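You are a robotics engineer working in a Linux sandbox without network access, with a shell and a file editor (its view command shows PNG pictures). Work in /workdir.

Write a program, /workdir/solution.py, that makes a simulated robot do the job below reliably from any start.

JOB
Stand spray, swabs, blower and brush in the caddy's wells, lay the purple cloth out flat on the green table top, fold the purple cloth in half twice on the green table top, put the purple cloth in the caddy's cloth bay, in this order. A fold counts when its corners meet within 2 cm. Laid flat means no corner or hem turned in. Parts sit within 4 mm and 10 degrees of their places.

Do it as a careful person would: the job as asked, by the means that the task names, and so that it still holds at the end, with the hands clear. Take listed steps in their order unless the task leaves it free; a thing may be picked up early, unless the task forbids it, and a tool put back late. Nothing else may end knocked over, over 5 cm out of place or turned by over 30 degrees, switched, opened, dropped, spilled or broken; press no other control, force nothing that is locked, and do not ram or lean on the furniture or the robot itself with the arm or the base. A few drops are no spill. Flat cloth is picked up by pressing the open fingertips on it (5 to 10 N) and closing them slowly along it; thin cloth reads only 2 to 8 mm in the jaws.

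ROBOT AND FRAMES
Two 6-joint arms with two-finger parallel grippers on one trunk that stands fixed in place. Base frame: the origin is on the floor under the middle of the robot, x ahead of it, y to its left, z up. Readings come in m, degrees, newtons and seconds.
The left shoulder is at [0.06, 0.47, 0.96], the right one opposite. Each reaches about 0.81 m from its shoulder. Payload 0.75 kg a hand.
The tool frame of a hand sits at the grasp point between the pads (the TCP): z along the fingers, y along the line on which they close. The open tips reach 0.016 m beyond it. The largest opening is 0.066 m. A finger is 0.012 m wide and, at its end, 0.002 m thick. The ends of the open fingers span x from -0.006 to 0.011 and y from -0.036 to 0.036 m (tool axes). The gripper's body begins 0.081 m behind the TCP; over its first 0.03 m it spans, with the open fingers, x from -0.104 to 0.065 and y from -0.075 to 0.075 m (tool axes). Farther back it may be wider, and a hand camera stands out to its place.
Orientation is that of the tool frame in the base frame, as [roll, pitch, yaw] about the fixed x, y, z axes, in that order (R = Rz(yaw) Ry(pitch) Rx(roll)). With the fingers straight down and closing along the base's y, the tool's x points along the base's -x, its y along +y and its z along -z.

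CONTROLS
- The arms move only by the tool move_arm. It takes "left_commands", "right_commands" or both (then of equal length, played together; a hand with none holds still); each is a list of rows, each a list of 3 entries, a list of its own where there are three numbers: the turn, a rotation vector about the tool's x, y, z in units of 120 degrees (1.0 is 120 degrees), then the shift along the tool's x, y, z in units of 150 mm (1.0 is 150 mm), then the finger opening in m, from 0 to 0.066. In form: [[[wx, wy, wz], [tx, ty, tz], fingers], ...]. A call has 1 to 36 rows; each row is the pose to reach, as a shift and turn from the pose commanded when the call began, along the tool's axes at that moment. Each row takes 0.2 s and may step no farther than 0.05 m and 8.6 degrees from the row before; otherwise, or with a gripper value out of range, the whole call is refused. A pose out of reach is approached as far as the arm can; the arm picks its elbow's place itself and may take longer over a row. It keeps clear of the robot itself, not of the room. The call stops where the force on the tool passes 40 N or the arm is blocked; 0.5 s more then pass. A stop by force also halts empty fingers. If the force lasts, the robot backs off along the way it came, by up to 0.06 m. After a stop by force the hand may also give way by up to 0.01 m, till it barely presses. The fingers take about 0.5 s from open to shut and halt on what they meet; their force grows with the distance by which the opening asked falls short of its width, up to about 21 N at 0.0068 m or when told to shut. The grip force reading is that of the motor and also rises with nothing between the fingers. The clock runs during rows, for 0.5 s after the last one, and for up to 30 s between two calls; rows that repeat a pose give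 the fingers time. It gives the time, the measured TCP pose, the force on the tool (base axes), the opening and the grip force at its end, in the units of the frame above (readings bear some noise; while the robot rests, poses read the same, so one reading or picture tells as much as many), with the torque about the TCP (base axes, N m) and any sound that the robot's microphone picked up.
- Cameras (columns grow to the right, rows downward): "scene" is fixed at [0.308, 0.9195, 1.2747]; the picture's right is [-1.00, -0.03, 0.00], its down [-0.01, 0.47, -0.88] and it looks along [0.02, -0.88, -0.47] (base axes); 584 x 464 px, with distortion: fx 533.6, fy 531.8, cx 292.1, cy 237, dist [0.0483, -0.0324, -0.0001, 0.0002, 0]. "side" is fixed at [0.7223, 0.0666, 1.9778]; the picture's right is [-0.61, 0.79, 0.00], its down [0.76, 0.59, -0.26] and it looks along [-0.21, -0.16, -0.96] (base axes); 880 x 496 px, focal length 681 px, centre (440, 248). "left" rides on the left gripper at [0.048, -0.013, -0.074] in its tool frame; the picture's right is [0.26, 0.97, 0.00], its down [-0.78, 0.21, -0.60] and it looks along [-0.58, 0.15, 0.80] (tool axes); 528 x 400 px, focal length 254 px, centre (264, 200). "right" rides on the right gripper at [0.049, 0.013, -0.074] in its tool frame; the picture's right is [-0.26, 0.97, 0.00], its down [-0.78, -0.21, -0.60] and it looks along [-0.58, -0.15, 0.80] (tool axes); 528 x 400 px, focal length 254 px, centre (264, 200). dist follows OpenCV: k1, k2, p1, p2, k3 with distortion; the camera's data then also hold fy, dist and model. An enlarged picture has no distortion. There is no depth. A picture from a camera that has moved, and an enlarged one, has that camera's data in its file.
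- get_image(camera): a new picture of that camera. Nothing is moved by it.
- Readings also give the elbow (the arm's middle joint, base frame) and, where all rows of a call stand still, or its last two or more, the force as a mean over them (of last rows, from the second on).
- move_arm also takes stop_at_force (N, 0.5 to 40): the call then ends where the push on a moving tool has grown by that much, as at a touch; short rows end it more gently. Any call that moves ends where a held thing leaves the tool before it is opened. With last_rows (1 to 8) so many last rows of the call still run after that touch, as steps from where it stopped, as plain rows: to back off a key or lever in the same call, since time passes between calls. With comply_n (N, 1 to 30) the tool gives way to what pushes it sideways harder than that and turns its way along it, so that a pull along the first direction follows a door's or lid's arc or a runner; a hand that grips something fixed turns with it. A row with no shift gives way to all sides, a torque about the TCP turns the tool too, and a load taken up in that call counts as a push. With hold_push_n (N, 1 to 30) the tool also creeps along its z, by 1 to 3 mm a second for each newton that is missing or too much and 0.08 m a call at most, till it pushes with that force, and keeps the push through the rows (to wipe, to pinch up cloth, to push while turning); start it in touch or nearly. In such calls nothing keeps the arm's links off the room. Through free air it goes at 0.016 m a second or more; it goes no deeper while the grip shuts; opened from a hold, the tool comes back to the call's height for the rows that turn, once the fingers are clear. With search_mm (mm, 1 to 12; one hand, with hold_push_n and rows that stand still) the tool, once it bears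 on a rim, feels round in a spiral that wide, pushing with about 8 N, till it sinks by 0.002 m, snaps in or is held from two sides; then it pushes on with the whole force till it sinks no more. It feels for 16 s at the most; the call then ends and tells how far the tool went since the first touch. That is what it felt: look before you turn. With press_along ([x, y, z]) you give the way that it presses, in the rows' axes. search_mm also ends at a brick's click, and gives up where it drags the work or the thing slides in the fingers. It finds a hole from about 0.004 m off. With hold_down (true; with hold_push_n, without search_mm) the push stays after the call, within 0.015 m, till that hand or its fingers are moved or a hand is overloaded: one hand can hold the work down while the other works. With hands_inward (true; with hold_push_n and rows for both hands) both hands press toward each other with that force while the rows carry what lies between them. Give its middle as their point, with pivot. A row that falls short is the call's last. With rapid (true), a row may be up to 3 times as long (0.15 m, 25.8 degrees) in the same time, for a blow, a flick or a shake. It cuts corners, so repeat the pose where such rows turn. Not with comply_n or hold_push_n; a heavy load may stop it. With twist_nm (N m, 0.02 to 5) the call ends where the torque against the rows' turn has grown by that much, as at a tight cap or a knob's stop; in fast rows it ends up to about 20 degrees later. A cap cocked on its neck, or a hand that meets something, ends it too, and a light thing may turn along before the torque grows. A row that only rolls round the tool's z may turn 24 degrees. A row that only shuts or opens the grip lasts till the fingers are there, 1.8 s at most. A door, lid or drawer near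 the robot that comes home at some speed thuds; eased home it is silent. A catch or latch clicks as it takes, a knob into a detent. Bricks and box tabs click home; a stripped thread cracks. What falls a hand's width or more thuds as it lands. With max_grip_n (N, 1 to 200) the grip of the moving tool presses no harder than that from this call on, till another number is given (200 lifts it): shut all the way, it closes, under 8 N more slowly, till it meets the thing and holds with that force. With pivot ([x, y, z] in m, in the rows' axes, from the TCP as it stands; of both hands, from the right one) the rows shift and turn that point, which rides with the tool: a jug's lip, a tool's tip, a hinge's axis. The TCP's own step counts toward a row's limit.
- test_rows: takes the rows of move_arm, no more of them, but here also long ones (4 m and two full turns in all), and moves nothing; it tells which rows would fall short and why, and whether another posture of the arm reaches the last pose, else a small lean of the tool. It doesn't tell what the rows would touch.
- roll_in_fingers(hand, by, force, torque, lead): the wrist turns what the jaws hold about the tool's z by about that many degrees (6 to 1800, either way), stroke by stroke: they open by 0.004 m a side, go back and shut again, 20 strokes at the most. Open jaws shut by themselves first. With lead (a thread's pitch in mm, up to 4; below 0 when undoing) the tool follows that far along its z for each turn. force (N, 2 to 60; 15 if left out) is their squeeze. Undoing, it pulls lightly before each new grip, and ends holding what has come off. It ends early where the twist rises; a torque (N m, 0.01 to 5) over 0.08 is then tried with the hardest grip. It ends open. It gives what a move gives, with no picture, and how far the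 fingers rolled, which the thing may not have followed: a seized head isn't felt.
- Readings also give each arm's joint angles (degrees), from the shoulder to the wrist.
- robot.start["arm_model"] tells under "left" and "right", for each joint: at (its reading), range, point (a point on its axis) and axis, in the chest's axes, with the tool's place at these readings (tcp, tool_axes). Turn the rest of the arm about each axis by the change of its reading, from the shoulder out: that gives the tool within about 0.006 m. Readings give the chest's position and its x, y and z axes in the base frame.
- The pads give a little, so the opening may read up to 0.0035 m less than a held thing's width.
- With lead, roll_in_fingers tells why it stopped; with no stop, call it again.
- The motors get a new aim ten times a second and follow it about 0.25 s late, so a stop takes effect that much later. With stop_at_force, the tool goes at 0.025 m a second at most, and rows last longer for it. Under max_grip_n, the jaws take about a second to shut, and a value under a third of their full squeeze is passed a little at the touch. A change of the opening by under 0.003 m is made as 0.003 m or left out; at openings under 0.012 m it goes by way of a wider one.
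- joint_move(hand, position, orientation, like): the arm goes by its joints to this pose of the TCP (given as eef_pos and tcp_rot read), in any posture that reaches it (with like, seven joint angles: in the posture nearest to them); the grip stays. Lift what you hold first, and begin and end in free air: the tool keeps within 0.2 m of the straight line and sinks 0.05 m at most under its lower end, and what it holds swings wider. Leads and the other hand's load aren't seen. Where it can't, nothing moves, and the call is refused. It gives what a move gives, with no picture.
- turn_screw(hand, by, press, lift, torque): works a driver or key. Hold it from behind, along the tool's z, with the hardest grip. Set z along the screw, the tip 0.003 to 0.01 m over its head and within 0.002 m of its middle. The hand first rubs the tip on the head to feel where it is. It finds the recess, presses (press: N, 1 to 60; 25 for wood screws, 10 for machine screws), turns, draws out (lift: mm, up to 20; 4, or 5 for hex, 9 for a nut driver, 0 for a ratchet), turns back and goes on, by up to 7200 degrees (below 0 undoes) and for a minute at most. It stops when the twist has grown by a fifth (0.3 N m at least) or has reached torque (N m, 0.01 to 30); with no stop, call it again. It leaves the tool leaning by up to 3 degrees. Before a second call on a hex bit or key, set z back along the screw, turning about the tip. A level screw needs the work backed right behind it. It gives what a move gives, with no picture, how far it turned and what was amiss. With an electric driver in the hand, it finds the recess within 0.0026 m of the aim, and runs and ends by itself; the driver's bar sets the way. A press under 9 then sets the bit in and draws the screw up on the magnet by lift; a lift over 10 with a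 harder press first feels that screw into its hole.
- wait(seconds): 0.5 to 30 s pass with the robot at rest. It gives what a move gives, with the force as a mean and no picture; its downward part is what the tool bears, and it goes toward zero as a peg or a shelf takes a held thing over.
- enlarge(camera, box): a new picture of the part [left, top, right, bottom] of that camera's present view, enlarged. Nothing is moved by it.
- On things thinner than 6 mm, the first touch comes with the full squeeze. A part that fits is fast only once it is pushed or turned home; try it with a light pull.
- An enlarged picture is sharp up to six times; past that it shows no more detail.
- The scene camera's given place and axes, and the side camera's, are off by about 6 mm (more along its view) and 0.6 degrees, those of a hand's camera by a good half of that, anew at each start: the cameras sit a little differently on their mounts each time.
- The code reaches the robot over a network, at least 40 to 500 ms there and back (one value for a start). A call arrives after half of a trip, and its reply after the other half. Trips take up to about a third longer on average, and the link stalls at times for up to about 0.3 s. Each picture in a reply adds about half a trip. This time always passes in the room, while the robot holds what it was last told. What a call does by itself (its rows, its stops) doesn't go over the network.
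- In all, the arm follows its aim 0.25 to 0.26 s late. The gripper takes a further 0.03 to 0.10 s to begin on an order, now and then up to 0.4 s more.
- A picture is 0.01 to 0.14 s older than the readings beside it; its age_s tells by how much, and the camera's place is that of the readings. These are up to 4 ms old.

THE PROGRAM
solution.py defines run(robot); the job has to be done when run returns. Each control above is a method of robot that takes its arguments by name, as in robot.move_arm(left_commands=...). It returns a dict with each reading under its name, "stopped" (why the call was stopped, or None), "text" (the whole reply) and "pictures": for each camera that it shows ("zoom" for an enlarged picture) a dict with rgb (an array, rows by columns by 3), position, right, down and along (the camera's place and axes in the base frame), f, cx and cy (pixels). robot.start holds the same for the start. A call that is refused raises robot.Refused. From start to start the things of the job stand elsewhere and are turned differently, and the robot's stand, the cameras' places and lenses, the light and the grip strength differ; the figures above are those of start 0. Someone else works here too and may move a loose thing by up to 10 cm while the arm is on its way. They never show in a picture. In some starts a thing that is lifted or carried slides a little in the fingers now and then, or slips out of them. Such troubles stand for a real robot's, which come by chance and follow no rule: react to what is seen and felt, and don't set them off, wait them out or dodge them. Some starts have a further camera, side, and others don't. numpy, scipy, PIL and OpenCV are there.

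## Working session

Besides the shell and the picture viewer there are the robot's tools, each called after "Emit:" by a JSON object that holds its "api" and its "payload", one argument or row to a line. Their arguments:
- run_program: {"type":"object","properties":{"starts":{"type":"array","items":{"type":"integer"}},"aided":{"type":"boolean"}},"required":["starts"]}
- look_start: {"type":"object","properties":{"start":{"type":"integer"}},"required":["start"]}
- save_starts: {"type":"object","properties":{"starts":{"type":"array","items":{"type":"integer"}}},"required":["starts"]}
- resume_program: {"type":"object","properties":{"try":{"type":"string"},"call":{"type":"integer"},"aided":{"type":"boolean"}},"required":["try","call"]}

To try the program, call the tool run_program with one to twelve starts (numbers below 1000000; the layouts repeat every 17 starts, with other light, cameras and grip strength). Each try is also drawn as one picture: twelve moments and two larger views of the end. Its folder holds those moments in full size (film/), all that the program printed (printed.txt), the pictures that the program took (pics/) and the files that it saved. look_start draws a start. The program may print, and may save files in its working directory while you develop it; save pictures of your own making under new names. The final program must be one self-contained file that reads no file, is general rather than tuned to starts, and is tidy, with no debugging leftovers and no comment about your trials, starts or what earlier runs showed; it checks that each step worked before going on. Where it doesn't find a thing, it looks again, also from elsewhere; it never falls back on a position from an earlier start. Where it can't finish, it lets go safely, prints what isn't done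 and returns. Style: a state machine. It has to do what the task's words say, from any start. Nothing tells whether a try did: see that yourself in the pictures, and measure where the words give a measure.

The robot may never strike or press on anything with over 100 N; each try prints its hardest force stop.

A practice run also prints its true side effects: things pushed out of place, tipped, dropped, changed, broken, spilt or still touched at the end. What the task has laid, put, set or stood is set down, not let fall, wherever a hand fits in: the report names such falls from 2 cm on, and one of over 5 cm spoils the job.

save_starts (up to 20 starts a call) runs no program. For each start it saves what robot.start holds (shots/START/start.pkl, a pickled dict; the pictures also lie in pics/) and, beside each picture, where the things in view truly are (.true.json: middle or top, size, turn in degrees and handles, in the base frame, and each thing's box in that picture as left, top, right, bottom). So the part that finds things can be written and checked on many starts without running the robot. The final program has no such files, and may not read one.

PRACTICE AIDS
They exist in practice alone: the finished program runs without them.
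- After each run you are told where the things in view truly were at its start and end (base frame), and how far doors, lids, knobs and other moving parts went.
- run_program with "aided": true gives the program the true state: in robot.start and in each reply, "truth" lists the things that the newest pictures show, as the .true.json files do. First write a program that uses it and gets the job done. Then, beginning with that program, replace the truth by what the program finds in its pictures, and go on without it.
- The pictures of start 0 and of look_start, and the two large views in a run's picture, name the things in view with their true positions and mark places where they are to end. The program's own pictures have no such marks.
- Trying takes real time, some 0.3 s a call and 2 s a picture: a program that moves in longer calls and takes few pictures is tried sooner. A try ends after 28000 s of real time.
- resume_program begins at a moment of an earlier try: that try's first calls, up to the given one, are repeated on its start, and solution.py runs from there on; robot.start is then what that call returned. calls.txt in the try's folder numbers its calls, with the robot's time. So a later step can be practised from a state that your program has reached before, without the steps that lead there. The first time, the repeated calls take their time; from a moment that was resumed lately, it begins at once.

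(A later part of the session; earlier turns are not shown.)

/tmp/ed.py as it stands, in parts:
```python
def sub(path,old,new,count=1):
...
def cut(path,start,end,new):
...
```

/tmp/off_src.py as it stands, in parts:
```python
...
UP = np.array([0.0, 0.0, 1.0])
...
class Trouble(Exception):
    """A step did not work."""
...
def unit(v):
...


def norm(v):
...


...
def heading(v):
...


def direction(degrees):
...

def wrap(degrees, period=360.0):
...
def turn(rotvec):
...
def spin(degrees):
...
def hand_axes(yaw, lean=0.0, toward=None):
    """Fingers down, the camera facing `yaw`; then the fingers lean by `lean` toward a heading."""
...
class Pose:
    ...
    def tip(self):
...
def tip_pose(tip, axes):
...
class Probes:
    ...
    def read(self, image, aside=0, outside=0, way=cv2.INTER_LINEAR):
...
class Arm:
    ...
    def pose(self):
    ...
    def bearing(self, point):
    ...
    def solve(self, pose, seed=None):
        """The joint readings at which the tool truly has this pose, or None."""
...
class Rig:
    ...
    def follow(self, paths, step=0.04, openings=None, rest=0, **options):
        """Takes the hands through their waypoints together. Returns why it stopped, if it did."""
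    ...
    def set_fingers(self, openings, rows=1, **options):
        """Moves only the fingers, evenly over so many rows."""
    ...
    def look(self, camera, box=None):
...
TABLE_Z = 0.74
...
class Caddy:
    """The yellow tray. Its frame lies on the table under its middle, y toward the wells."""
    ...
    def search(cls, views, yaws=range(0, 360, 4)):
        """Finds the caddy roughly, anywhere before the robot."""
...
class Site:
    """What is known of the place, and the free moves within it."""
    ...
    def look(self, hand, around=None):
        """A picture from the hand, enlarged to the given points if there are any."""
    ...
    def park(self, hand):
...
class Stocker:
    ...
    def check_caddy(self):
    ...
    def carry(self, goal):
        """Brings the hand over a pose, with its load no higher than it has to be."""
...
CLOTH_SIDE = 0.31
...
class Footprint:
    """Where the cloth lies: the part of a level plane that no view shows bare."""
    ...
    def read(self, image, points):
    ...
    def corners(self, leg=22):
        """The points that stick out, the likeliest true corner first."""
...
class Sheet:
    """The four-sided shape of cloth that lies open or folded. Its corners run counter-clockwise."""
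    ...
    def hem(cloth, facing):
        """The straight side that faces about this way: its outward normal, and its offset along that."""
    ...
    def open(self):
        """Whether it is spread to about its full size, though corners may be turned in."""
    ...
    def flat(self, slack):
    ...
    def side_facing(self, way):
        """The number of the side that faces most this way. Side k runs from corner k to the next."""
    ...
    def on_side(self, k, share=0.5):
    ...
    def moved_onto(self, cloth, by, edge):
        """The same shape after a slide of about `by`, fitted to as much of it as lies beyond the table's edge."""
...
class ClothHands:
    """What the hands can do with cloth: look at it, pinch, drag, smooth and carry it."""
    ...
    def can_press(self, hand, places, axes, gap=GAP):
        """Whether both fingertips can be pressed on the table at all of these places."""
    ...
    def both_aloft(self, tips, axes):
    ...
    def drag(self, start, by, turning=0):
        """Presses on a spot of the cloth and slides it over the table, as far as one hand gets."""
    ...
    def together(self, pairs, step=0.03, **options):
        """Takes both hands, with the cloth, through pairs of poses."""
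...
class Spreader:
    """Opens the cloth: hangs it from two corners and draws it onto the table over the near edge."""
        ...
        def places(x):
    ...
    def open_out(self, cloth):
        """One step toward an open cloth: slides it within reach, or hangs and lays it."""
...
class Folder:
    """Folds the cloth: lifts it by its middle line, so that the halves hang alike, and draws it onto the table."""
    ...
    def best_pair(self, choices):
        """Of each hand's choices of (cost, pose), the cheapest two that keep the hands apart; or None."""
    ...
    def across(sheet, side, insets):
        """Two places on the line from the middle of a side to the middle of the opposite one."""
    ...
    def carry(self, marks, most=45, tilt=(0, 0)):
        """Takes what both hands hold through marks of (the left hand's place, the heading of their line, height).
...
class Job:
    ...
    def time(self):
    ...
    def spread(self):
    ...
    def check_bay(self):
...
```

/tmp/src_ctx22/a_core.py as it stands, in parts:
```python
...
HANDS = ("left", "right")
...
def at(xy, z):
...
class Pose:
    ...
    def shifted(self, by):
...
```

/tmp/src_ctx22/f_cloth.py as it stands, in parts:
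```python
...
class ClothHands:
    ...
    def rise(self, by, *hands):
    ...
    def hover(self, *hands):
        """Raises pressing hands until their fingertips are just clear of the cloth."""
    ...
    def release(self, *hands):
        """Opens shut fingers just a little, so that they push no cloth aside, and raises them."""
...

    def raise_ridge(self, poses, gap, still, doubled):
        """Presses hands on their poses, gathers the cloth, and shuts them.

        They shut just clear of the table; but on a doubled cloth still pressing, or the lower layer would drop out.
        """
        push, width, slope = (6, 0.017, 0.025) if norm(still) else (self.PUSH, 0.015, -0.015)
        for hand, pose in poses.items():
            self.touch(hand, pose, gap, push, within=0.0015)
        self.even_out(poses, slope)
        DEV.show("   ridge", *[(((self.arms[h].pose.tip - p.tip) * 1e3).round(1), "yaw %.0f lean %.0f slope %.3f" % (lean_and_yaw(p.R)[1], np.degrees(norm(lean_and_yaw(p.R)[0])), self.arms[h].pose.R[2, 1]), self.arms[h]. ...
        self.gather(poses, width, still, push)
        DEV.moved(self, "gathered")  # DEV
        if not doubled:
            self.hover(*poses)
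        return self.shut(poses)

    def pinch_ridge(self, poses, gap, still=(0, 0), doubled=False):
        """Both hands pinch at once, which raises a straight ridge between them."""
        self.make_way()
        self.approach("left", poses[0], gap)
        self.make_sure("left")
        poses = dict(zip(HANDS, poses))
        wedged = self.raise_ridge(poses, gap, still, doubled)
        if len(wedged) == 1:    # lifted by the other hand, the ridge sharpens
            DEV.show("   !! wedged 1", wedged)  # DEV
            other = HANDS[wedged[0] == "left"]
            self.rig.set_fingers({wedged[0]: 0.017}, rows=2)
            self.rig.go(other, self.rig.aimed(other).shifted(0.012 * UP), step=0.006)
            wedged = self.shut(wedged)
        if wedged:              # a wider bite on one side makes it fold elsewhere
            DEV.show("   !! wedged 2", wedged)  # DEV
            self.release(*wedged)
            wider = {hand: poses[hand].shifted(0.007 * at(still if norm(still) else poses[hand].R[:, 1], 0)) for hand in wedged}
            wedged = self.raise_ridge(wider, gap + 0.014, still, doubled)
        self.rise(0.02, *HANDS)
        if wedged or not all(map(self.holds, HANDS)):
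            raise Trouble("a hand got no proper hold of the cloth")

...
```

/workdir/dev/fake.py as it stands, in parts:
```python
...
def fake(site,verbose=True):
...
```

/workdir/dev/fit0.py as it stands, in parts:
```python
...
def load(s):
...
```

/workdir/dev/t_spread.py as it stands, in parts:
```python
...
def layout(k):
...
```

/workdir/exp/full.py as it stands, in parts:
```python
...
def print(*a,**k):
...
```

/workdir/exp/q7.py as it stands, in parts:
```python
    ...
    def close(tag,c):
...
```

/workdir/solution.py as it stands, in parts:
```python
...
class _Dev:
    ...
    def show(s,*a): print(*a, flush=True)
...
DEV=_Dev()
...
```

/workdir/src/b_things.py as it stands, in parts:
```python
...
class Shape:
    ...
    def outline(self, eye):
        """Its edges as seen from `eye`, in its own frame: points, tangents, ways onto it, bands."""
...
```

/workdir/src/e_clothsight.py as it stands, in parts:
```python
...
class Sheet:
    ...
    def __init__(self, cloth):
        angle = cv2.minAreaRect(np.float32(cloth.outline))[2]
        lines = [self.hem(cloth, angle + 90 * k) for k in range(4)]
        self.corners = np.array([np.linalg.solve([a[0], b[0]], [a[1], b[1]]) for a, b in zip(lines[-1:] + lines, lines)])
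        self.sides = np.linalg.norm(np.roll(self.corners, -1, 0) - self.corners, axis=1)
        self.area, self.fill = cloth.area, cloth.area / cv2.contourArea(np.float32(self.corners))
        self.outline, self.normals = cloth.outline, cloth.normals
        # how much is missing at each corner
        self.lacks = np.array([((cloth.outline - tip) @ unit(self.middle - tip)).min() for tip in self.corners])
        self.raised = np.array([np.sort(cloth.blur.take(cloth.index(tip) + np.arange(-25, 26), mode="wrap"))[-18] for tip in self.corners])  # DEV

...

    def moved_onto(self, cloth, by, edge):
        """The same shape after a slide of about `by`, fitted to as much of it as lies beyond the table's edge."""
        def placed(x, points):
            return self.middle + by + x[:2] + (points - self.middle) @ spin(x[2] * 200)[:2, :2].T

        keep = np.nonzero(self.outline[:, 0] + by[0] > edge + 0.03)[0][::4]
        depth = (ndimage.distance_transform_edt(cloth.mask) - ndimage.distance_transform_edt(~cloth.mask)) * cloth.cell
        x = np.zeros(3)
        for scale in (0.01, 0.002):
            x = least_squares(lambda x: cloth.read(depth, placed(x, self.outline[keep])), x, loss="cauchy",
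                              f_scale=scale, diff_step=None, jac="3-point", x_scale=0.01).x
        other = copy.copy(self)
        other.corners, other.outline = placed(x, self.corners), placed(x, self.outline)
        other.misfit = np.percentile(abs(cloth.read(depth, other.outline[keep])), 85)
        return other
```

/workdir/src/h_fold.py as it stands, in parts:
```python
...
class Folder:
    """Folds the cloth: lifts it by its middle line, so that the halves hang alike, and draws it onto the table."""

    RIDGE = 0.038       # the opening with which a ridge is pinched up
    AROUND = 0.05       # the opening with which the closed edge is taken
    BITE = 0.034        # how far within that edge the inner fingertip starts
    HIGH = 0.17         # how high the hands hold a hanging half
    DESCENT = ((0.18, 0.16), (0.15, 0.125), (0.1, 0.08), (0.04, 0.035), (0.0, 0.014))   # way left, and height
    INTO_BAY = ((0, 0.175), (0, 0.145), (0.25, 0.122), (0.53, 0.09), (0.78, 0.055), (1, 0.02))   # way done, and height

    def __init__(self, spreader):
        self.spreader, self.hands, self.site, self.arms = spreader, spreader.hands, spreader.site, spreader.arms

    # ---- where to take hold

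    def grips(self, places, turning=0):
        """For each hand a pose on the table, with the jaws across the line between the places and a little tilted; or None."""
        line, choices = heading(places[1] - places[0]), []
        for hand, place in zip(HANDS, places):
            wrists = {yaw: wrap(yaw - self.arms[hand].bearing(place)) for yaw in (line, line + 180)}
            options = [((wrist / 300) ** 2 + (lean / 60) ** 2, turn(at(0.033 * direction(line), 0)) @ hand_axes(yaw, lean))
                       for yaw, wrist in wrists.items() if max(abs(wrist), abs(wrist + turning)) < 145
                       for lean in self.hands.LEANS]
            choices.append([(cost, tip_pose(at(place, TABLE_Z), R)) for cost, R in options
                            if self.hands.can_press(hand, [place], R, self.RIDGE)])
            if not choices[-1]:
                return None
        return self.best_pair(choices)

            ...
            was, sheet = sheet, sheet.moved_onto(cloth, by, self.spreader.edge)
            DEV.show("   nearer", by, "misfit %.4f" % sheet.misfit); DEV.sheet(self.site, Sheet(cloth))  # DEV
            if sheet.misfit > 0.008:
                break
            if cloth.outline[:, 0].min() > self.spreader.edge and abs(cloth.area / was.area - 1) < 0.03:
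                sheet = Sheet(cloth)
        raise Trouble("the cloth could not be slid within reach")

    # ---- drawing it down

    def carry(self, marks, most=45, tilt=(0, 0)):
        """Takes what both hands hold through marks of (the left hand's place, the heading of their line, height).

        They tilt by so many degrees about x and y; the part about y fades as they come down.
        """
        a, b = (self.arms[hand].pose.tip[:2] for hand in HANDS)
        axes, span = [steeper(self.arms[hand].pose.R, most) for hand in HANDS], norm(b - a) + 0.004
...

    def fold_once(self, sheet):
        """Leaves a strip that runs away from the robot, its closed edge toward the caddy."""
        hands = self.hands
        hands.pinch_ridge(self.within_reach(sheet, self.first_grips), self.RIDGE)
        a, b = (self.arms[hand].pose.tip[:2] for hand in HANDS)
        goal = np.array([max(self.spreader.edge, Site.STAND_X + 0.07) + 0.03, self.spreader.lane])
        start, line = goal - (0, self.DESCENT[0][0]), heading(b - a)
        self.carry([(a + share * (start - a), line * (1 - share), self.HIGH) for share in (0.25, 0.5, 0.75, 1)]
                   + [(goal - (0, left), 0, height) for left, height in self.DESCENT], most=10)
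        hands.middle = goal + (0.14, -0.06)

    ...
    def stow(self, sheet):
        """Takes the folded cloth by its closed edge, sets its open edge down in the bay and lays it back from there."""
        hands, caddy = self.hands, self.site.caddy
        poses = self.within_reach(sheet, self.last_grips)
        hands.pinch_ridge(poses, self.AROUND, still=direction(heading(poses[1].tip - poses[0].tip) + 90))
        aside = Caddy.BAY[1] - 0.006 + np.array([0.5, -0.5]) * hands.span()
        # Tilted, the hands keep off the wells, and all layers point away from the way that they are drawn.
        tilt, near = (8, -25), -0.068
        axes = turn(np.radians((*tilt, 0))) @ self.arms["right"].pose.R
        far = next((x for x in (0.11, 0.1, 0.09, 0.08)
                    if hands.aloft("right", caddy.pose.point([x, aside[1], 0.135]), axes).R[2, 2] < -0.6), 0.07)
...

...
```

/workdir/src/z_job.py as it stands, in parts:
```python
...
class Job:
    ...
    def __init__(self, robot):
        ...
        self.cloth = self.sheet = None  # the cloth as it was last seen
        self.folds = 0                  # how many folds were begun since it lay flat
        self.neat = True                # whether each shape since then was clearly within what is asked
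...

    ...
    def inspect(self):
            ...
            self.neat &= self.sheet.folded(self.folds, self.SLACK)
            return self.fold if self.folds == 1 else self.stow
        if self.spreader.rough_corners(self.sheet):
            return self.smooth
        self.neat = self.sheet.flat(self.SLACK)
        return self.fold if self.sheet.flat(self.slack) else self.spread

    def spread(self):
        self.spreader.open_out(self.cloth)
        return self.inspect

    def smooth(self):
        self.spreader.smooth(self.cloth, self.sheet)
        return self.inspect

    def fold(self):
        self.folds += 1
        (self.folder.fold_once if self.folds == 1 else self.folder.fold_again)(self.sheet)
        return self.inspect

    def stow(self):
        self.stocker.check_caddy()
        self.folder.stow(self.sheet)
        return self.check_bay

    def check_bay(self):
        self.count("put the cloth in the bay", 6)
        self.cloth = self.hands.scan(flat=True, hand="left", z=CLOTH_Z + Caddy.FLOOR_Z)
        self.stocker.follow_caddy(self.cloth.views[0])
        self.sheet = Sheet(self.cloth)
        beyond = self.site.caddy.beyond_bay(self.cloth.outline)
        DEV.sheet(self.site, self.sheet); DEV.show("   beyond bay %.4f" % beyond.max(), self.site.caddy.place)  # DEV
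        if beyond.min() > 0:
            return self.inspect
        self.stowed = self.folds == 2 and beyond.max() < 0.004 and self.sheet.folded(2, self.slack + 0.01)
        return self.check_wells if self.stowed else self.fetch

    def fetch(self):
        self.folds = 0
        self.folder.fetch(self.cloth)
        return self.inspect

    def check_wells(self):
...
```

```bash
cd /workdir; cat > /tmp/pw.py <<'E'
import glob,re,ast,collections,numpy as np
R=collections.defaultdict(lambda:[0,0])
for p in sorted(glob.glob('/workdir/runs/0[789]*/log.txt')):
    w={}
    for l in open(p):
        m=re.match(r'\s+pinch (\w+) .* ([\d.]+)$',l)
        if m: w[m[1]]=float(m[2])
        if len(w)==2 and ('laid' in l and 'short' in l or 'slipped' in l or 'left the tool' in l and 'trouble' in l):
            R[min(w.values())]['laid' not in l]+=1; w={}
        if re.match('inspect',l): w={}
print(sorted(R.items()))
for p in sorted(glob.glob('/workdir/runs/0[789]*/log.txt')):
    L=open(p).read().splitlines()
    for i,l in enumerate(L[:-1]):
        m=re.search(r'scan d(\d+) area (0\.5[0-3]).*open \S+ (\[\[.*\]\])',l)
        if m and 'sheet' in L[i+1]:
            C=np.array(ast.literal_eval(m[3])); C=C[np.argsort(C[:,0])]
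            if np.linalg.norm(C[0]-C[1])<45 and np.linalg.norm(C[2]-C[3])<45:
                n,f=[c[np.argsort(c[:,2],kind='stable')] for c in (C[:2],C[2:])]
                print(p.split('/')[-2].replace('start',''),'near',n[1]-n[0],'far',f[1]-f[0],L[i+1].strip()[6:62].replace(',',''))
E
python /tmp/pw.py
```

```text
[(0.0014, [8, 1]), (0.0015, [18, 3]), (0.0016, [22, 0]), (0.0017, [19, 0]), (0.0018, [40, 0]), (0.0019, [36, 0]), (0.002, [11, 0]), (0.0021, [5, 0]), (0.0022, [11, 0]), (0.0024, [2, 0]), (0.0025, [1, 0]), (0.0031, [1, 0])]
077_18 near [-7  9  1] far [ -1 -10  11] [149 319 157 318] fill 1.00 lacks [1 -1 2 7] raise
077_19 near [7 7 0] far [12 14  2] [156 315 154 317] fill 1.01 lacks [6 -2 0 1] raise
077_20 near [3 4 0] far [11  2  3] [152 318 155 312] fill 1.01 lacks [0 0 3 0] raised
077_21 near [ 3 -5  8] far [-5 -6  1] [154 317 154 313] fill 1.01 lacks [3 -2 5 1] raise
077_22 near [-6  7  2] far [-18 -13  18] [163 316 146 321] fill 1.00 lacks [10 0 -4 2] rais
077_29 near [ 2 -4  0] far [-7 -4  2] [318 156 311 153] fill 1.01 lacks [-2 -1 2 1] rais
077_31 near [ 9 14  0] far [-17  -6   6] [156 315 156 318] fill 1.00 lacks [6 -1 0 3] raise
084_18 near [-20  24   1] far [10 -8  0] [151 320 165 329] fill 1.00 lacks [4 0 -1 15] rais
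084_23 near [2 2 0] far [-17   1  27] [159 315 148 311] fill 1.00 lacks [8 -1 -1 1] rais
084_30 near [5 1 1] far [ -2 -16   8] [156 315 153 309] fill 1.01 lacks [1 -1 1 3] raise
093_17 near [4 5 0] far [ 1 13  5] [157 315 154 317] fill 1.01 lacks [5 -1 -2 5] rais
093_18 near [ 5 -3  0] far [ 2 11  3] [154 320 156 312] fill 1.01 lacks [5 0 2 5] raised
093_21 near [ 6 -5  1] far [ 7 -3  0] [319 157 317 151] fill 1.01 lacks [-1 1 7 1] raise
093_21 near [ 2 24  0] far [  1 -20   5] [159 320 159 315] fill 1.00 lacks [4 4 9 2] raised
093_22 near [  1 -38   0] far [-4  1  2] [138 322 173 308] fill 1.00 lacks [1 -1 0 5] raise
093_23 near [ 3 -9  0] far [0 7 6] [156 315 154 312] fill 1.00 lacks [5 0 0 5] raised
093_27 near [-12   7   1] far [10  7  0] [152 320 155 321] fill 1.01 lacks [6 2 2 4] raised
093_30 near [17 -3  1] far [ -2 -10   3] [155 315 152 306] fill 1.01 lacks [2 0 1 4] raised
093_31 near [ 2 -1 17] far [4 5 0] [154 318 154 312] fill 1.01 lacks [3 -2 0 2] raise
094_35 near [-2 -1  1] far [  2 -12   2] [157 317 154 315] fill 1.01 lacks [0 -1 -1 3] rais
094_37 near [-5 -6  2] far [2 1 0] [318 153 310 156] fill 1.01 lacks [0 0 -1 3] raise
094_41 near [ 15 -16   0] far [ 12 -20   0] [158 313 147 328] fill 1.00 lacks [6 3 2 13] raise
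094_42 near [-22  35   7] far [23 -1  2] [146 319 169 332] fill 1.00 lacks [2 -2 1 18] rais
094_42 near [-12  39   7] far [20 -8  2] [312 168 332 146] fill 1.00 lacks [-3 0 18 3] rais
094_43 near [ 5 18  0] far [-11 -24  17] [317 159 310 165] fill 1.00 lacks [0 3 4 6] raised
094_49 near [19  1  0] far [-8 -2 10] [149 316 154 311] fill 1.01 lacks [4 -2 -1 5] rais
```

```bash
cd /workdir; cp -r src /tmp/src_ctx23; diff <(awk '/    def smooth\(self, place/,/return False/' runs/077_start18/solution.py) <(awk '/    def smooth\(self, place/,/return False/' src/f_cloth.py); python - <<'E'
exec(open('/tmp/ed.py').read())
sub(f,'''    def raise_ridge(self, poses, gap, still, doubled):
        """Presses hands on their poses, gathers the cloth, and shuts them.

        They shut just clear of the table; but on a doubled cloth still pressing, or the lower layer would drop out.
        """
''','''    def raise_ridge(self, poses, gap, still):
        """Presses hands on their poses, gathers the cloth, and shuts them just clear of the table."""
''')
sub(f,'''        if not doubled:
            self.hover(*poses)
''','''        self.hover(*poses)
''')
sub(f,"def pinch_ridge(self, poses, gap, still=(0, 0), doubled=False):","def pinch_ridge(self, poses, gap, still=(0, 0)):")
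sub(f,"wedged = self.raise_ridge(poses, gap, still, doubled)","wedged = self.raise_ridge(poses, gap, still)")
cut(f,"        if wedged:              # a wider bite","        self.rise(0.02, *HANDS)\n        if wedged or",'''        if wedged:              # another bite makes it fold elsewhere: a shorter one at an edge, else a wider one
            DEV.show("   !! wedged 2", wedged)  # DEV
            self.release(*wedged)
            other = {hand: poses[hand].shifted(at(-0.006 * still if norm(still) else 0.007 * poses[hand].R[:, 1], 0)) for hand in wedged}
            wedged = self.raise_ridge(other, gap if norm(still) else gap + 0.014, still)
''')
E
sed -n '/def pinch_ridge/,/def span/p' src/f_cloth.py; cat /tmp/ed.py; grep -n "def use" -A16 src/c_survey.py; grep -n "def follow" -A48 src/a_core.py | cut -d- -f2-
```

```text
    def pinch_ridge(self, poses, gap, still=(0, 0)):
        """Both hands pinch at once, which raises a straight ridge between them."""
        self.make_way()
        self.approach("left", poses[0], gap)
        self.make_sure("left")
        poses = dict(zip(HANDS, poses))
        wedged = self.raise_ridge(poses, gap, still)
        if len(wedged) == 1:    # lifted by the other hand, the ridge sharpens
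            DEV.show("   !! wedged 1", wedged)  # DEV
            other = HANDS[wedged[0] == "left"]
            self.rig.set_fingers({wedged[0]: 0.017}, rows=2)
            self.rig.go(other, self.rig.aimed(other).shifted(0.012 * UP), step=0.006)
            wedged = self.shut(wedged)
        if wedged:              # another bite makes it fold elsewhere: a shorter one at an edge, else a wider one
            DEV.show("   !! wedged 2", wedged)  # DEV
            self.release(*wedged)
            other = {hand: poses[hand].shifted(at(-0.006 * still if norm(still) else 0.007 * poses[hand].R[:, 1], 0)) for hand in wedged}
            wedged = self.raise_ridge(other, gap if norm(still) else gap + 0.014, still)
        self.rise(0.02, *HANDS)
        if wedged or not all(map(self.holds, HANDS)):
            raise Trouble("a hand got no proper hold of the cloth")

    def span(self):
def sub(path,old,new,count=1):
    s=open(path).read(); assert old in s,(path,old); open(path,'w').write(s.replace(old,new,count))
def cut(path,start,end,new):
    s=open(path).read(); i=s.index(start); j=s.index(end,i) if end else len(s); open(path,'w').write(s[:i]+new+s[j:])
a,b,c,d,e,f,g,h,z=['/workdir/src/'+n+'.py' for n in 'a_core b_caddy c_survey d_stock e_clothsight f_cloth g_spread h_fold z_job'.split()]
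125:    def use(self, hand):
126-        """Gets the other hand out of this one's way."""
127-        self.park("left" if hand == "right" else "right")
128-
129-    def viewpoint(self, hand, target, yaw, lean, distance):
130-        """A pose from which the hand's camera shows the target beyond the fingertips."""
131-        axes = hand_axes(yaw, lean)
132-        line = unit([-0.3, 0.0, 1.0])
133-        return Pose(target - axes @ (self.arms[hand].mount.p + distance * line), axes)
134-
135-    def survey(self):
136-        """Finds caddy and table, and learns from the caddy how far off the arms' readings are."""
137-        self.caddy = self.find_caddy()
138-        sightings, corners = [], {}
139-        for hand in HANDS:
140-            self.use(hand)
141-            views = []
377:    def follow(self, paths, step=0.04, openings=None, rest=0, **options):
        """Takes the hands through their waypoints together. Returns why it stopped, if it did."""
        pace = 3 if options.get("rapid") else 1
        here = {name: self.aimed(name) for name in paths}
        seeds = {name: self.arms[name].q for name in paths}
        marks = [{name: self.arms[name].aim for name in paths}]
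        for leg in zip(*paths.values()):
            goals = dict(zip(paths, leg))
            count = max(self.arms[n].steps_needed(here[n], goals[n], step, 7.5 * pace) for n in paths)
            for i in range(1, count + 1):
                for name in paths:
                    arm = self.arms[name]
                    seeds[name] = arm.solve(arm.between(here[name], goals[name], i / count), seeds[name])
                    if seeds[name] is None or abs(seeds[name][5]) > arm.limits[5, 1]:
                        raise Trouble(f"the {name} hand's way leads out of its reach")
                poses = {name: self.arms[name].chain(seeds[name])[2] for name in paths}
                marks += self.short_steps(marks[-1], poses, pace)
            here = goals
        marks = marks[1:] + marks[-1:] * rest
        for first in range(0, len(marks), 36):
            stopped = self.send({name: [(mark[name], (openings or {}).get(name, self.arms[name].opening))
                                        for mark in marks[first:first + 36]] for name in paths}, **options)
            if stopped:
                return stopped
        for arm in map(self.arms.get, paths):
            if arm.pressed:
                arm.aim, arm.pressed = arm.read, False
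        return None

    @staticmethod
    def short_steps(a, b, pace):
        """Rows from the poses a to the poses b, none longer than a row may be."""
        turns = {name: rotvec_of(b[name].R @ a[name].R.T) for name in a}
        count = 1 + int(max(max(norm(b[n].p - a[n].p) / 0.049, norm(turns[n]) / 0.148) for n in a) / pace)
        return [{name: Pose(a[name].p + share * (b[name].p - a[name].p), turn(share * turns[name]) @ a[name].R)
                 for name in a} for share in np.arange(1, count + 1) / count]

    def unwind(self, name, pose):
        """Goes by the joints to a pose in free air, in the arm's usual posture."""
        arm = self.arms[name]
        q = arm.solve(pose)
        read, like = arm.chain(q)[2], np.zeros(7)
        like[arm.moving] = np.degrees(q)
        with contextlib.suppress(self.robot.Refused):
            self.note(self.robot.joint_move(hand=name, position=read.p.tolist(), like=like.tolist(),
                                            orientation=Rotation.from_matrix(read.R).as_euler("xyz", True).tolist()))
        arm.aim, arm.pressed = arm.read, False

    def aimed(self, name):
```

```bash
cd /workdir; python - <<'E'
exec(open('/tmp/ed.py').read())
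sub(h,'''    """Folds the cloth: lifts it by its middle line, so that the halves hang alike, and draws it onto the table."""
''','''    """Folds the cloth with both hands, and takes it to the bay."""
''')
sub(h,'''    AROUND = 0.05       # the opening with which the closed edge is taken
    BITE = 0.034        # how far''','''    AROUND = 0.05       # the opening with which an edge of the folded cloth is taken
    BITE = 0.037        # how far''')
cut(h,"    @staticmethod\n    def across(","    # ---- drawing it down",'''    def middle_grips(self, sheet, shift=0):
        """For each hand a pose at one end of a middle line of the flat cloth; or None."""
        for side in sheet.side_facing(direction(100)), sheet.side_facing(direction(190)):
            a, b = sheet.on_side(side) + shift, sheet.on_side(side + 2) + shift
            poses = self.across([a + self.INSET * unit(b - a), b + self.INSET * unit(a - b)])
            if poses:
                return poses
        return None

    def around(self, hand, point, inward, leaning):
        """Poses with one fingertip on the table beyond a point of an edge, and the other on the layers; with their costs."""
        place = point + (self.BITE - self.AROUND / 2) * inward
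        tilt = turn(0.08 * np.cross(at(inward, 0), UP))
        for yaw, lean in itertools.product(heading(inward) + np.array([90, -90]), self.hands.LEANS):
            R, wrist = tilt @ hand_axes(yaw, lean), wrap(yaw - self.arms[hand].bearing(place))
            if abs(wrist) < 145 and self.hands.can_press(hand, [place], R, self.AROUND):
                yield (wrist / 300) ** 2 + 4 * (R[1, 2] - leaning) ** 2, tip_pose(at(place, TABLE_Z), R)

    def edge_grips(self, sheet, shift=0):
        """For each hand a pose around one end of the folded cloth's near edge; or None."""
        side = sheet.side_facing(direction(180))
        share = (self.INSET + 0.002) / sheet.sides[side]
        a, b = sheet.on_side(side, share) + shift, sheet.on_side(side, 1 - share) + shift
        # For the way to the bay the hands lean apart already, as they must there.
        leanings = (-0.3, 0.6) if sheet.sides.max() < 0.75 * CLOTH_SIDE else (0, 0)
        return self.best_pair([list(self.around(hand, point, direction(heading(b - a) + 90), leaning))
                               for hand, point, leaning in zip(HANDS, (a, b), leanings)])

    def bring_nearer(self, sheet, grips):
        """Slides the cloth to where both hands get to their grips. Returns whether there is such a place."""
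        spreader = self.spreader
        for inset, gap in itertools.product((0.04, 0.03, 0.06, 0.09, 0.13, 0.018, 0.008), (0.03, 0.02, 0.045)):
            x = max(spreader.edge + inset, Site.STAND_X + 0.03) - sheet.outline[:, 0].min()
            beside = sheet.outline[:, 0] + x > self.site.caddy.pose.p[0] - Caddy.HALF[0] - 0.015
            by = np.array([x, spreader.wall - gap - sheet.outline[beside if beside.any() else slice(None), 1].max()])
            if all(grips(sheet, by + off) for off in ((0, 0), (0.004, -0.004), (0, 0.003))):
                DEV.show("   nearer", by, inset, gap)  # DEV
                ahead = min(0.4 * ((sheet.outline - sheet.middle) @ unit(by)).max(), 0.06)
                self.hands.drag(sheet.middle + ahead * unit(by), by)
                return True
        return False

''')
sub(h,'''    def grips(self, places, turning=0):
        """For each hand a pose on the table, with the jaws across the line between the places and a little tilted; or None."""
        line, choices = heading(places[1] - places[0]), []
''','''    def across(self, places):
        """For each hand a pose on the table, a little tilted, with the jaws across the line of the places; or None."""
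        line, choices = heading(places[1] - places[0]), []
''')
sub(h,"max(abs(wrist), abs(wrist + turning)) < 145","max(abs(wrist), abs(wrist + wrap(-line))) < 145")
sub(h,"    HIGH = 0.17 ","    INSET = 0.016       # how far from the cloth's sides the hands take hold\n    HIGH = 0.17 ")
cut(h,"    def fold_once(","        aside = Caddy.BAY[1]",'''    def fold_once(self, poses):
        """Lifts the cloth by its middle line, so that the halves hang alike, and draws it onto the table.

        That leaves a strip that runs away from the robot, its closed edge toward the caddy.
        """
        hands = self.hands
        hands.pinch_ridge(poses, self.RIDGE)
        a, b = (self.arms[hand].pose.tip[:2] for hand in HANDS)
        goal = np.array([max(self.spreader.edge, Site.STAND_X + 0.07) + 0.04, self.spreader.lane])
        start, line = goal - (0, self.DESCENT[0][0]), heading(b - a)
        self.carry([(a + share * (start - a), line * (1 - share), self.HIGH) for share in (0.25, 0.5, 0.75, 1)]
                   + [(goal - (0, left), 0, height) for left, height in self.DESCENT], most=10)
        hands.middle = goal + (0.14, -0.06)

    def far_corner(self, guess, along):
        """The strip's far open corner, as the right hand sees it from over the strip."""
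        cloth = Footprint([self.site.look("right")], guess - 0.01 * along, 0.07)
        if not cloth.found:
            raise Trouble("the far end of the cloth is not to be seen")
        (a, p), (b, q) = (Sheet.hem(cloth, heading(along) - aside) for aside in (0, 90))
        return np.linalg.solve([a, b], [p, q])

    def fold_again(self, poses, sheet):
        """Lifts the strip's near end, draws the far end within reach and lays the one on the other."""
        hands, side = self.hands, sheet.side_facing(direction(180))
        corner, along = sheet.on_side(side + 1, 0), unit(sheet.on_side(side + 2) - sheet.on_side(side))
        half, left = sheet.sides[(side + 1) % 4] / 2, direction(heading(along) + 90)
        hands.pinch_ridge(poses, self.AROUND, still=along)
        axes, radius = [arm.pose.R for arm in self.arms.values()], half - self.BITE
        asides = [pose.tip[:2] - corner - (self.BITE - self.AROUND / 2) * along for pose in poses]

        def over(point, ahead, height):
            return hands.both_aloft([at(point + aside + ahead * along, TABLE_Z + height) for aside in asides], axes)

        DEV.way(self, [over(corner, *mark) for mark in ((0.02, 0.05), (-0.01, 0.11), (-0.03, radius), (0.02, radius))])  # DEV
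        hands.together([over(corner, *mark) for mark in ((0.02, 0.05), (-0.01, 0.11), (-0.03, radius), (0.02, radius))])
        DEV.close(self, "up"); DEV.show("   widths", [a.width for a in self.arms.values()])  # DEV
        # The pinched corners curl inward a little.
        goal = self.far_corner(corner + (half + 0.02) * along, along) - 0.003 * left
        DEV.show("   far", goal, goal - corner); DEV.way(self, [over(goal, radius * share - half, radius * rise) for share, rise in self.TURN])  # DEV
        arc = [over(goal, radius * share - half, radius * rise) for share, rise in self.TURN]
        hands.together(arc[:2])
        for arm in self.arms.values():
            arm.aim = arm.read
        hands.together(arc[2:])
        DEV.close(self, "down")  # DEV
        self.site.rig.set_fingers(dict.fromkeys(HANDS, 0.02), rows=2)
        self.site.rig.follow(dict(zip(HANDS, zip(over(goal, -0.01, 0.03), over(goal, -0.01, 0.09)))), 0.02)
        DEV.close(self, "off")  # DEV
        hands.middle = goal - half / 2 * along + np.mean(asides, 0)
        for aside in asides[::-1]:
            hands.smooth(goal + aside - 0.056 * along, along)

    def stow(self, poses):
        """Takes the folded cloth by its closed edge, sets its open edge down in the bay and lays it back from there."""
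        hands, caddy = self.hands, self.site.caddy
        hands.pinch_ridge(poses, self.AROUND, still=direction(heading(poses[1].tip - poses[0].tip) + 90))
''')
sub(h,"    INTO_BAY =","    TURN = ((0.4, 0.8), (0.7, 0.52), (0.9, 0.25), (1, 0.1))     # how an end is turned over: ahead and up, in its lengths\n    INTO_BAY =")
cut(e,"\n    def moved_onto(",None,"")
sub(e,"        self.outline, self.normals = cloth.outline, cloth.normals\n","        self.outline = cloth.outline\n")
sub(z,"            return self.fold if self.folds == 1 else self.stow\n","            return self.reach\n")
sub(z,"return self.fold if self.sheet.flat(self.slack) else self.spread","return self.reach if self.sheet.flat(self.slack) else self.spread")
cut(z,"    def spread(self):","    def check_bay(self):",'''    def spread(self):
        self.folds = self.slides = 0
        self.spreader.open_out(self.cloth)
        return self.inspect

    def smooth(self):
        self.spreader.smooth(self.cloth, self.sheet)
        return self.inspect

    def reach(self):
        """Finds the grips for the cloth's next step; if the hands don't get there, slides it nearer."""
        grips = self.folder.edge_grips if self.folds else self.folder.middle_grips
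        self.grips = grips(self.sheet)
        if self.grips:
            self.slides = 0
            return (self.fold_once, self.fold_again, self.stow)[self.folds]
        self.slides += 1
        return self.inspect if self.slides < 5 and self.folder.bring_nearer(self.sheet, grips) else self.spread

    def fold_once(self):
        self.folds = 1
        self.folder.fold_once(self.grips)
        return self.inspect

    def fold_again(self):
        self.folds = 2
        self.folder.fold_again(self.grips, self.sheet)
        return self.inspect

    def stow(self):
        self.stocker.check_caddy()
        self.folder.stow(self.grips)
        return self.check_bay

''')
sub(z,"        self.folds = 0                  # how many","        self.grips = None               # the poses in which the hands are to take it\n        self.slides = 0                 # how often it was slid to get to them\n        self.folds = 0                  # how many")
E
grep -n "copy\." src/*.py | head -3; grep -n "sheet.normals" src/*.py
cat > dev/t_fold.py <<'E'
import sys; sys.path.insert(0,'/workdir/dev')
from t_spread import *
import traceback as _tb
def rect(o,w,h,ang=0):
    s=Sheet.__new__(Sheet); c=o+np.array([w/2,-h/2]); R=spin(ang)[:2,:2]
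    s.corners=c+np.array([[w,h],[-w,h],[-w,-h],[w,-h]])/2@R.T
    s.outline=np.concatenate([np.linspace(s.corners[k],s.corners[(k+1)%4],50) for k in range(4)]); s.sides=np.linalg.norm(np.roll(s.corners,-1,0)-s.corners,axis=1)
    s.args=o,w,h,ang; return s
import os
for k in map(int,sys.argv[2:]):
  for ang in eval(os.environ.get('ANG','[0]')):
    site=layout(k); fake(site,False); H=ClothHands(site); S=Spreader(H); F=Folder(S); F.far_corner=lambda g,a:g; DEV.ways=int(os.environ.get('W',0)); H.make_sure=lambda h:None; H.middle=np.zeros(2)
    print('==== layout',k,ang,site.table.low,site.caddy.place); t=time.time(); x0=max(S.edge,.25)
    for c,grips,step,sh in (('1',F.middle_grips,lambda p,s:F.fold_once(p),rect(np.array([x0+.02,S.wall-.022-.003*abs(ang)]),.31,.31,ang)),('2',F.edge_grips,F.fold_again,rect(np.array([x0+.024,S.wall-.025-.003*abs(ang)]),.31,.155,ang)),('3',F.edge_grips,lambda p,s:F.stow(p),rect(np.array([x0+.04,S.wall-.026-.0015*abs(ang)]),.16,.157,ang))):
        if c not in sys.argv[1]: continue
        site.park('left'); site.park('right'); print('--',c)
        try:
            poses=grips(sh)
            if not poses:
                H.middle=np.zeros(2); ok=F.bring_nearer(sh,grips); sh=rect(sh.args[0]+H.middle,*sh.args[1:]); poses=grips(sh)
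                if not poses: print('NO PLACE',ok); continue
            step(poses,sh)
        except Trouble as e: print("TROUBLE",e); print(*[l for l in _tb.format_exc().splitlines() if "line" in l],sep="\n"); site=layout(k); fake(site,False); H.site=S.site=F.site=site; H.rig=site.rig; H.arms=S.arms=F.arms=site.arms
    print('cpu %.1f'%(time.time()-t))
E
python build.py exp/full.py; W=1 python dev/t_fold.py 2 0 4 14 2>&1 | grep -v "level\|ridge" | cut -c1-170
```

```text
src/a_core.py:137:        other = copy.copy(self)
src/d_stock.py:112:        view = copy.copy(view)
built 3076 lines
==== layout 0 0 [ 0.328 -0.648] [ 0.5544  0.1884 -0.0004]
-- 2
      [379 -25  50] y -90 l 30 [  1 -30]  [ 379 -144   50] y -90 l 10 [ 1 10]  
      [349 -25 110] y -90 l 30 [  1 -30]  [ 349 -144  110] y -90 l 10 [ 1 10]  
      [329 -25 118] y -90 l 30 [  1 -30]  [ 329 -144  118] y -90 l 10 [ 1 10]  
      [379 -25 118] y -90 l 30 [  1 -30]  [ 379 -144  118] y -90 l 10 [ 1 10]  
   widths [0.0025, 0.0025]
   far [ 0.534  -0.1646] [ 0.175 -0.003]
      [426 -28  94] y -90 l 30 [  1 -30]  [ 426 -147   94] y -90 l 10 [ 1 10]  
      [462 -28  61] y -90 l 30 [  1 -30]  [ 462 -147   61] y -90 l 10 [ 1 10]  
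      [485 -28  30] y -90 l 30 [  1 -30]  [ 485 -147   30] y -90 l 10 [ 1 10]  
      [497 -28  12] y -90 l 30 [  1 -30]  [ 497 -147   12] y -90 l 10 [ 1 10]  
cpu 0.6
==== layout 4 0 [ 0.276 -0.644] [0.4899 0.2002 0.0329]
-- 2
   nearer [ 0.016 -0.02 ] 0.04 0.045
      [343 -36  50] y -90 l 30 [  1 -30]  [ 343 -155   50] y -90 l  9 [1 9]  
      [313 -36 110] y -90 l 30 [  1 -30]  [ 313 -155  110] y -90 l  9 [1 9]  
      [293 -36 118] y -90 l 30 [  1 -30]  [ 293 -155  118] y -90 l  9 [1 9]  
      [343 -36 118] y -90 l 30 [  1 -30]  [ 343 -155  118] y -90 l  9 [1 9]  
   widths [0.0025, 0.0025]
   far [ 0.498  -0.1761] [ 0.175 -0.003]
      [390 -39  94] y -90 l 30 [  1 -30]  [ 390 -158   94] y -90 l  9 [1 9]  
      [426 -39  61] y -90 l 30 [  1 -30]  [ 426 -158   61] y -90 l  9 [1 9]  
      [449 -39  30] y -90 l 30 [  1 -30]  [ 449 -158   30] y -90 l  9 [1 9]  
      [461 -39  12] y -90 l 30 [  1 -30]  [ 461 -158   12] y -90 l  9 [1 9]  
cpu 1.2
==== layout 14 0 [ 0.178 -0.648] [0.4035 0.1904 0.0035]
-- 2
   nearer [ 0.043 -0.005] 0.13 0.03
      [337 -28  50] y -90 l 30 [  1 -30]  [ 337 -147   50] y -90 l 10 [ 1 10]  
      [307 -28 110] y -90 l 30 [  1 -30]  [ 307 -147  110] y -90 l 10 [ 1 10]  
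      [287 -28 118] y -90 l 30 [  1 -30]  [ 287 -147  118] y -90 l 10 [ 1 10]  
      [337 -28 118] y -90 l 30 [  1 -30]  [ 337 -147  118] y -90 l 10 [ 1 10]  
   widths [0.0025, 0.0025]
   far [ 0.492 -0.168] [ 0.175 -0.003]
      [384 -31  94] y -90 l 30 [  1 -30]  [ 384 -150   94] y -90 l 10 [ 1 10]  
      [420 -31  61] y -90 l 30 [  1 -30]  [ 420 -150   61] y -90 l 10 [ 1 10]  
      [443 -31  30] y -90 l 30 [  1 -30]  [ 443 -150   30] y -90 l 10 [ 1 10]  
      [455 -31  12] y -90 l 30 [  1 -30]  [ 455 -150   12] y -90 l 10 [ 1 10]  
cpu 1.3
```

```bash
cd /workdir; grep -n "STAND_X =" src/*.py; cat > dev/t_map.py <<'E'
import sys; sys.path.insert(0,'/workdir/dev'); a=sys.argv[1:]; sys.argv[1:]=[]
from t_fold import *
for k in map(int,a):
    site=layout(k); fake(site,False); H=ClothHands(site); S=Spreader(H); F=Folder(S); x0=max(S.edge,Site.STAND_X+.07)+.024
    print('layout',k,'edge %.3f wall %.3f x0 %.3f'%(S.edge,S.wall,x0),site.caddy.place)
    for gap in (.015,.025,.035,.045):
        print('  gap',gap,*[' '.join('%s'%('#' if F.edge_grips(rect(np.array([x0+dx,S.wall-gap]),w,.155)) else '.') for dx in np.arange(-.02,.101,.01))+'   ' for w in (.31,.158)])
E
python dev/t_map.py 0 8 1 3 4 6 7 14; grep -h -A1 "area 0.5[0-2]" runs/094*/log.txt | grep sheet | cut -c1-110 | head -5
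```

```text
layout 0 edge 0.335 wall 0.018 x0 0.359 [ 0.5544  0.1884 -0.0004]
  gap 0.015 . # # # # # # # # # # # #    . # # # # # # # # # # # #   
  gap 0.025 . # # # # # # # # # # # #    . # # # # # # # # # # # #   
  gap 0.035 . # # # # # # # # # # # #    . # # # # # # # # # # # #   
  gap 0.045 . # # # # # # # # # # # #    . # # # # # # # # # # # #   
layout 8 edge 0.327 wall -0.026 x0 0.351 [0.5479 0.1485 0.0417]
  gap 0.015 . # # # # # # # # # # # #    . # # # # # # # # # # # #   
  gap 0.025 . # # # # # # # # # # # #    . # # # # # # # # # # # #   
  gap 0.035 . # # # # # # # # # # # .    . # # # # # # # # # # # .   
  gap 0.045 . # # # # # # # # # # . .    . # # # # # # # # # # . .   
layout 1 edge 0.283 wall -0.023 x0 0.307 [0.4899 0.1502 0.0329]
  gap 0.015 . # # # # # # # # # # # #    . # # # # # # # # # # # #   
  gap 0.025 . # # # # # # # # # # # #    . # # # # # # # # # # # #   
  gap 0.035 . # # # # # # # # # # # #    . # # # # # # # # # # # #   
  gap 0.045 . # # # # # # # # # # # #    . # # # # # # # # # # # #   
layout 3 edge 0.283 wall 0.022 x0 0.307 [ 0.4977  0.1925 -0.001 ]
  gap 0.015 . . . . . . # # # # # # #    . . . . . . # # # # # # #   
  gap 0.025 . . . . . # # # # # # # #    . . . . . # # # # # # # #   
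  gap 0.035 . . . . # # # # # # # # #    . . . . # # # # # # # # #   
  gap 0.045 . . . # # # # # # # # # #    . . . # # # # # # # # # #   
layout 4 edge 0.283 wall 0.027 x0 0.307 [0.4899 0.2002 0.0329]
  gap 0.015 . . . . . . # # # # # # #    . . . . . . # # # # # # #   
  gap 0.025 . . . . . # # # # # # # #    . . . . . # # # # # # # #   
  gap 0.035 . . . # # # # # # # # # #    . . . # # # # # # # # # #   
  gap 0.045 . . # # # # # # # # # # #    . . # # # # # # # # # # #   
layout 6 edge 0.235 wall -0.030 x0 0.274 [0.4535 0.1404 0.0035]
  gap 0.015 . # # # # # # # # # # # #    . # # # # # # # # # # # #   
  gap 0.025 . # # # # # # # # # # # #    . # # # # # # # # # # # #   
  gap 0.035 . # # # # # # # # # # # #    . # # # # # # # # # # # #   
  gap 0.045 . # # # # # # # # # # # #    . # # # # # # # # # # # #   
     sheet [157, 317, 154, 315] fill 1.01 lacks [0, -1, -1, 3] raised [1, 3, 1, 2] at [308, -209] pairs [2, 12
     sheet [318, 153, 310, 156] fill 1.01 lacks [0, 0, -1, 3] raised [2, 1, 2, 1] at [309, -152] pairs [2, 8, 
     sheet [158, 313, 147, 328] fill 1.00 lacks [6, 3, 2, 13] raised [1, 2, 2, 3] at [267, -162] pairs [22, 23
     sheet [312, 168, 332, 146] fill 1.00 lacks [-3, 0, 18, 3] raised [7, 1, 2, 3] at [340, -227] pairs [22, 4
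     sheet [149, 316, 154, 311] fill 1.01 lacks [4, -2, -1, 5] raised [2, 2, 1, 3] at [318, -168] pairs [13, 1Traceback (most recent call last):
  File "/workdir/dev/t_map.py", line 4, in <module>
    site=layout(k); fake(site,False); H=ClothHands(site); S=Spreader(H); F=Folder(S); x0=max(S.edge,Site.STAND_X+.07)+.024
  File "/workdir/dev/t_spread.py", line 11, in layout
    site=off_site('/workdir/states/%d.pkl'%{14:12,6:12,1:4}.get(k,k))
  File "/workdir/dev/off.py", line 8, in off_site
    S=pickle.load(open(path if path.endswith('.pkl') else path+'/state.pkl','rb'))
                  ~~~~^^^^^^^^^^^^^^^^^^^^^^^^^^^^^^^^^^^^^^^^^^^^^^^^^^^^^^^^^^^
FileNotFoundError: [Errno 2] No such file or directory: '/workdir/states/7.pkl'
```

```bash
cd /workdir; grep -n "STAND_X" src/c_survey.py | head -3; python - <<'E'
import pickle,glob
for f in sorted(glob.glob('runs/094*/state.pkl')):
    S=pickle.load(open(f,'rb')); print(f[5:16],S['table'][0].round(3),S['table'][1].round(3),S['caddy'].round(3),end=' | ')
E
echo; python dev/t_map.py 12 14; sed -n 8,22p dev/t_spread.py | cut -c1-220
```

```text
28:    STAND_X, STAND_Z = 0.18, 0.833      # the front and the top of the plate that the arms stand on
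69:        return bool(np.all((body[:, 0] > self.STAND_X + gap) | (body[:, 2] > self.STAND_Z + gap)))
094_start34 [ 0.332 -0.644] [0.852 0.424] [ 0.556  0.188 -0.002] | 094_start35 [ 0.276 -0.688] [0.796 0.38 ] [0.497 0.145 0.005] | 094_start37 [ 0.272 -0.668] [0.8   0.428] [0.498 0.193 0.003] | 094_start38 [ 0.284 -0.64 ] [0.8   0.432] [0.499 0.196 0.016] | 094_start41 [ 0.228 -0.648] [0.748 0.42 ] [ 0.455  0.184 -0.007] | 094_start42 [ 0.324 -0.696] [0.844 0.372] [0.54  0.142 0.047] | 094_start43 [ 0.28  -0.696] [0.796 0.372] [0.503 0.14  0.002] | 094_start45 [ 0.276 -0.644] [0.796 0.428] [ 0.498  0.192 -0.002] | 094_start46 [ 0.228 -0.648] [0.752 0.424] [0.453 0.188 0.001] | 094_start48 [ 0.176 -0.648] [0.696 0.42 ] [ 0.403  0.185 -0.012] | 094_start49 [ 0.28  -0.644] [0.804 0.428] [0.507 0.19  0.006] | 
layout 12 edge 0.235 wall 0.020 x0 0.274 [0.4535 0.1904 0.0035]
  gap 0.015 . . . . . . . # # # # # #    . . . . . . . # # # # # #   
  gap 0.025 . . . . . . # # # # # # #    . . . . . . # # # # # # #   
  gap 0.035 . . . . # # # # # # # # #    . . . . # # # # # # # # #   
  gap 0.045 . . # # # # # # # # # # #    . . # # # # # # # # # # #   
layout 14 edge 0.187 wall 0.020 x0 0.274 [0.4035 0.1904 0.0035]
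  gap 0.015 . . . . . . . # # # # # #    . . . . . . . # # # # # #   
  gap 0.025 . . . . . . # # # # # # #    . . . . . . # # # # # # #   
  gap 0.035 . . . . # # # # # # # # #    . . . . # # # # # # # # #   
  gap 0.045 . . # # # # # # # # # # #    . . # # # # # # # # # # #   
    contour=max(cv2.findContours(np.uint8(fp.mask),cv2.RETR_EXTERNAL,cv2.CHAIN_APPROX_NONE)[0],key=len); fp.outline=fp.evenly(fp.origin+contour[:,0]*.001); fp.middle=c; fp.found=True; fp.area=S*S; fp.known=fp.seen[0]
    return fp
def layout(k):
    site=off_site('/workdir/states/%d.pkl'%{14:12,6:12,1:4}.get(k,k))
    d={14:(-.05,0),6:(0,-.05),1:(0,-.05)}.get(k,(0,0))
    site.table.low=site.table.low+d; site.table.high=site.table.high+d; site.caddy=Caddy(*(site.caddy.place+[*d,0]))
    for n in SHAPES: site.things[n]=Thing(n,site.caddy.well(n,Caddy.FLOOR_Z))
    return site
if __name__=='__main__':
  for k in map(int,sys.argv[2:]):
   for ang in eval(sys.argv[1]):
    site=layout(k); fake(site,False); H=ClothHands(site); S=Spreader(H); H.stretch=lambda:.225; H.middle=np.zeros(2)
    print('==== layout',k,ang,site.table.low,site.caddy.place); t=time.time()
    o=np.array([S.edge+.03+.13*np.sin(np.radians(abs(ang))),S.wall-.03-.14*np.sin(np.radians(abs(ang)))]); done=[]
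    sh,lay,un=S.shift,S.lay,H.unpinch
```

```bash
cd /workdir; python - <<'E'
exec(open('/tmp/ed.py').read())
sub(h,"goal = np.array([max(self.spreader.edge, Site.STAND_X + 0.07) + 0.04, self.spreader.lane])","goal = np.array([max(self.spreader.edge + 0.04, Site.STAND_X + 0.18), self.spreader.lane])")
sub(h,"for inset, gap in itertools.product((0.04, 0.03, 0.06, 0.09, 0.13, 0.018, 0.008), (0.03, 0.02, 0.045)):","for inset, gap in itertools.product((0.04, 0.03, 0.06, 0.09, 0.13, 0.17, 0.018, 0.008), (0.03, 0.02, 0.045)):")
sub('dev/t_fold.py',"rect(np.array([x0+.024,","rect(np.array([max(S.edge+.024,.344),")
sub('dev/t_fold.py',"rect(np.array([x0+.04,","rect(np.array([max(S.edge+.04,.36),")
E
python build.py exp/full.py; (ANG='[0,-9,9]' W=1 python dev/t_fold.py 123 0 8 1 > /tmp/o1.txt 2>&1 &  ANG='[0,-9,9]' W=1 python dev/t_fold.py 123 4 6 12 14 > /tmp/o2.txt 2>&1; wait); cat /tmp/o1.txt /tmp/o2.txt | grep -i "====\|^--\|nearer\|trouble\|NO PLACE\|HIT\|FAR\|CLASH\|Error\|line " | grep -v "   far" | sed 's/\[ *0.*\] \[.*//' | cut -c1-130 | tr '\n' '|' | sed 's/|====/\n/g'
```

```text
built 3076 lines
==== layout 0 0 |-- 1|-- 2|-- 3
 layout 0 -9 |-- 1|NO PLACE False|-- 2|-- 3
 layout 0 9 |-- 1|-- 2|-- 3
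 layout 8 0 |-- 1|NO PLACE False|-- 2|-- 3
 layout 8 -9 |-- 1|NO PLACE False|-- 2|-- 3
 layout 8 9 |-- 1|NO PLACE False|-- 2|-- 3
 layout 1 0 |-- 1|-- 2|-- 3
 layout 1 -9 |-- 1|NO PLACE False|-- 2|-- 3
 layout 1 9 |-- 1|-- 2|-- 3
 layout 4 0 |-- 1|-- 2|-- 3
 layout 4 -9 |-- 1|-- 2|-- 3
 layout 4 9 |-- 1|-- 2|-- 3
 layout 6 0 |-- 1|-- 2|-- 3
 layout 6 -9 |-- 1|NO PLACE False|-- 2|-- 3
 layout 6 9 |-- 1|-- 2|-- 3
 layout 12 0 |-- 1|-- 2|-- 3
 layout 12 -9 |-- 1|-- 2|-- 3
 layout 12 9 |-- 1|-- 2|-- 3
 layout 14 0 |-- 1|-- 2|-- 3
 layout 14 -9 |-- 1|-- 2|-- 3
 layout 14 9 |-- 1|-- 2|-- 3|
```

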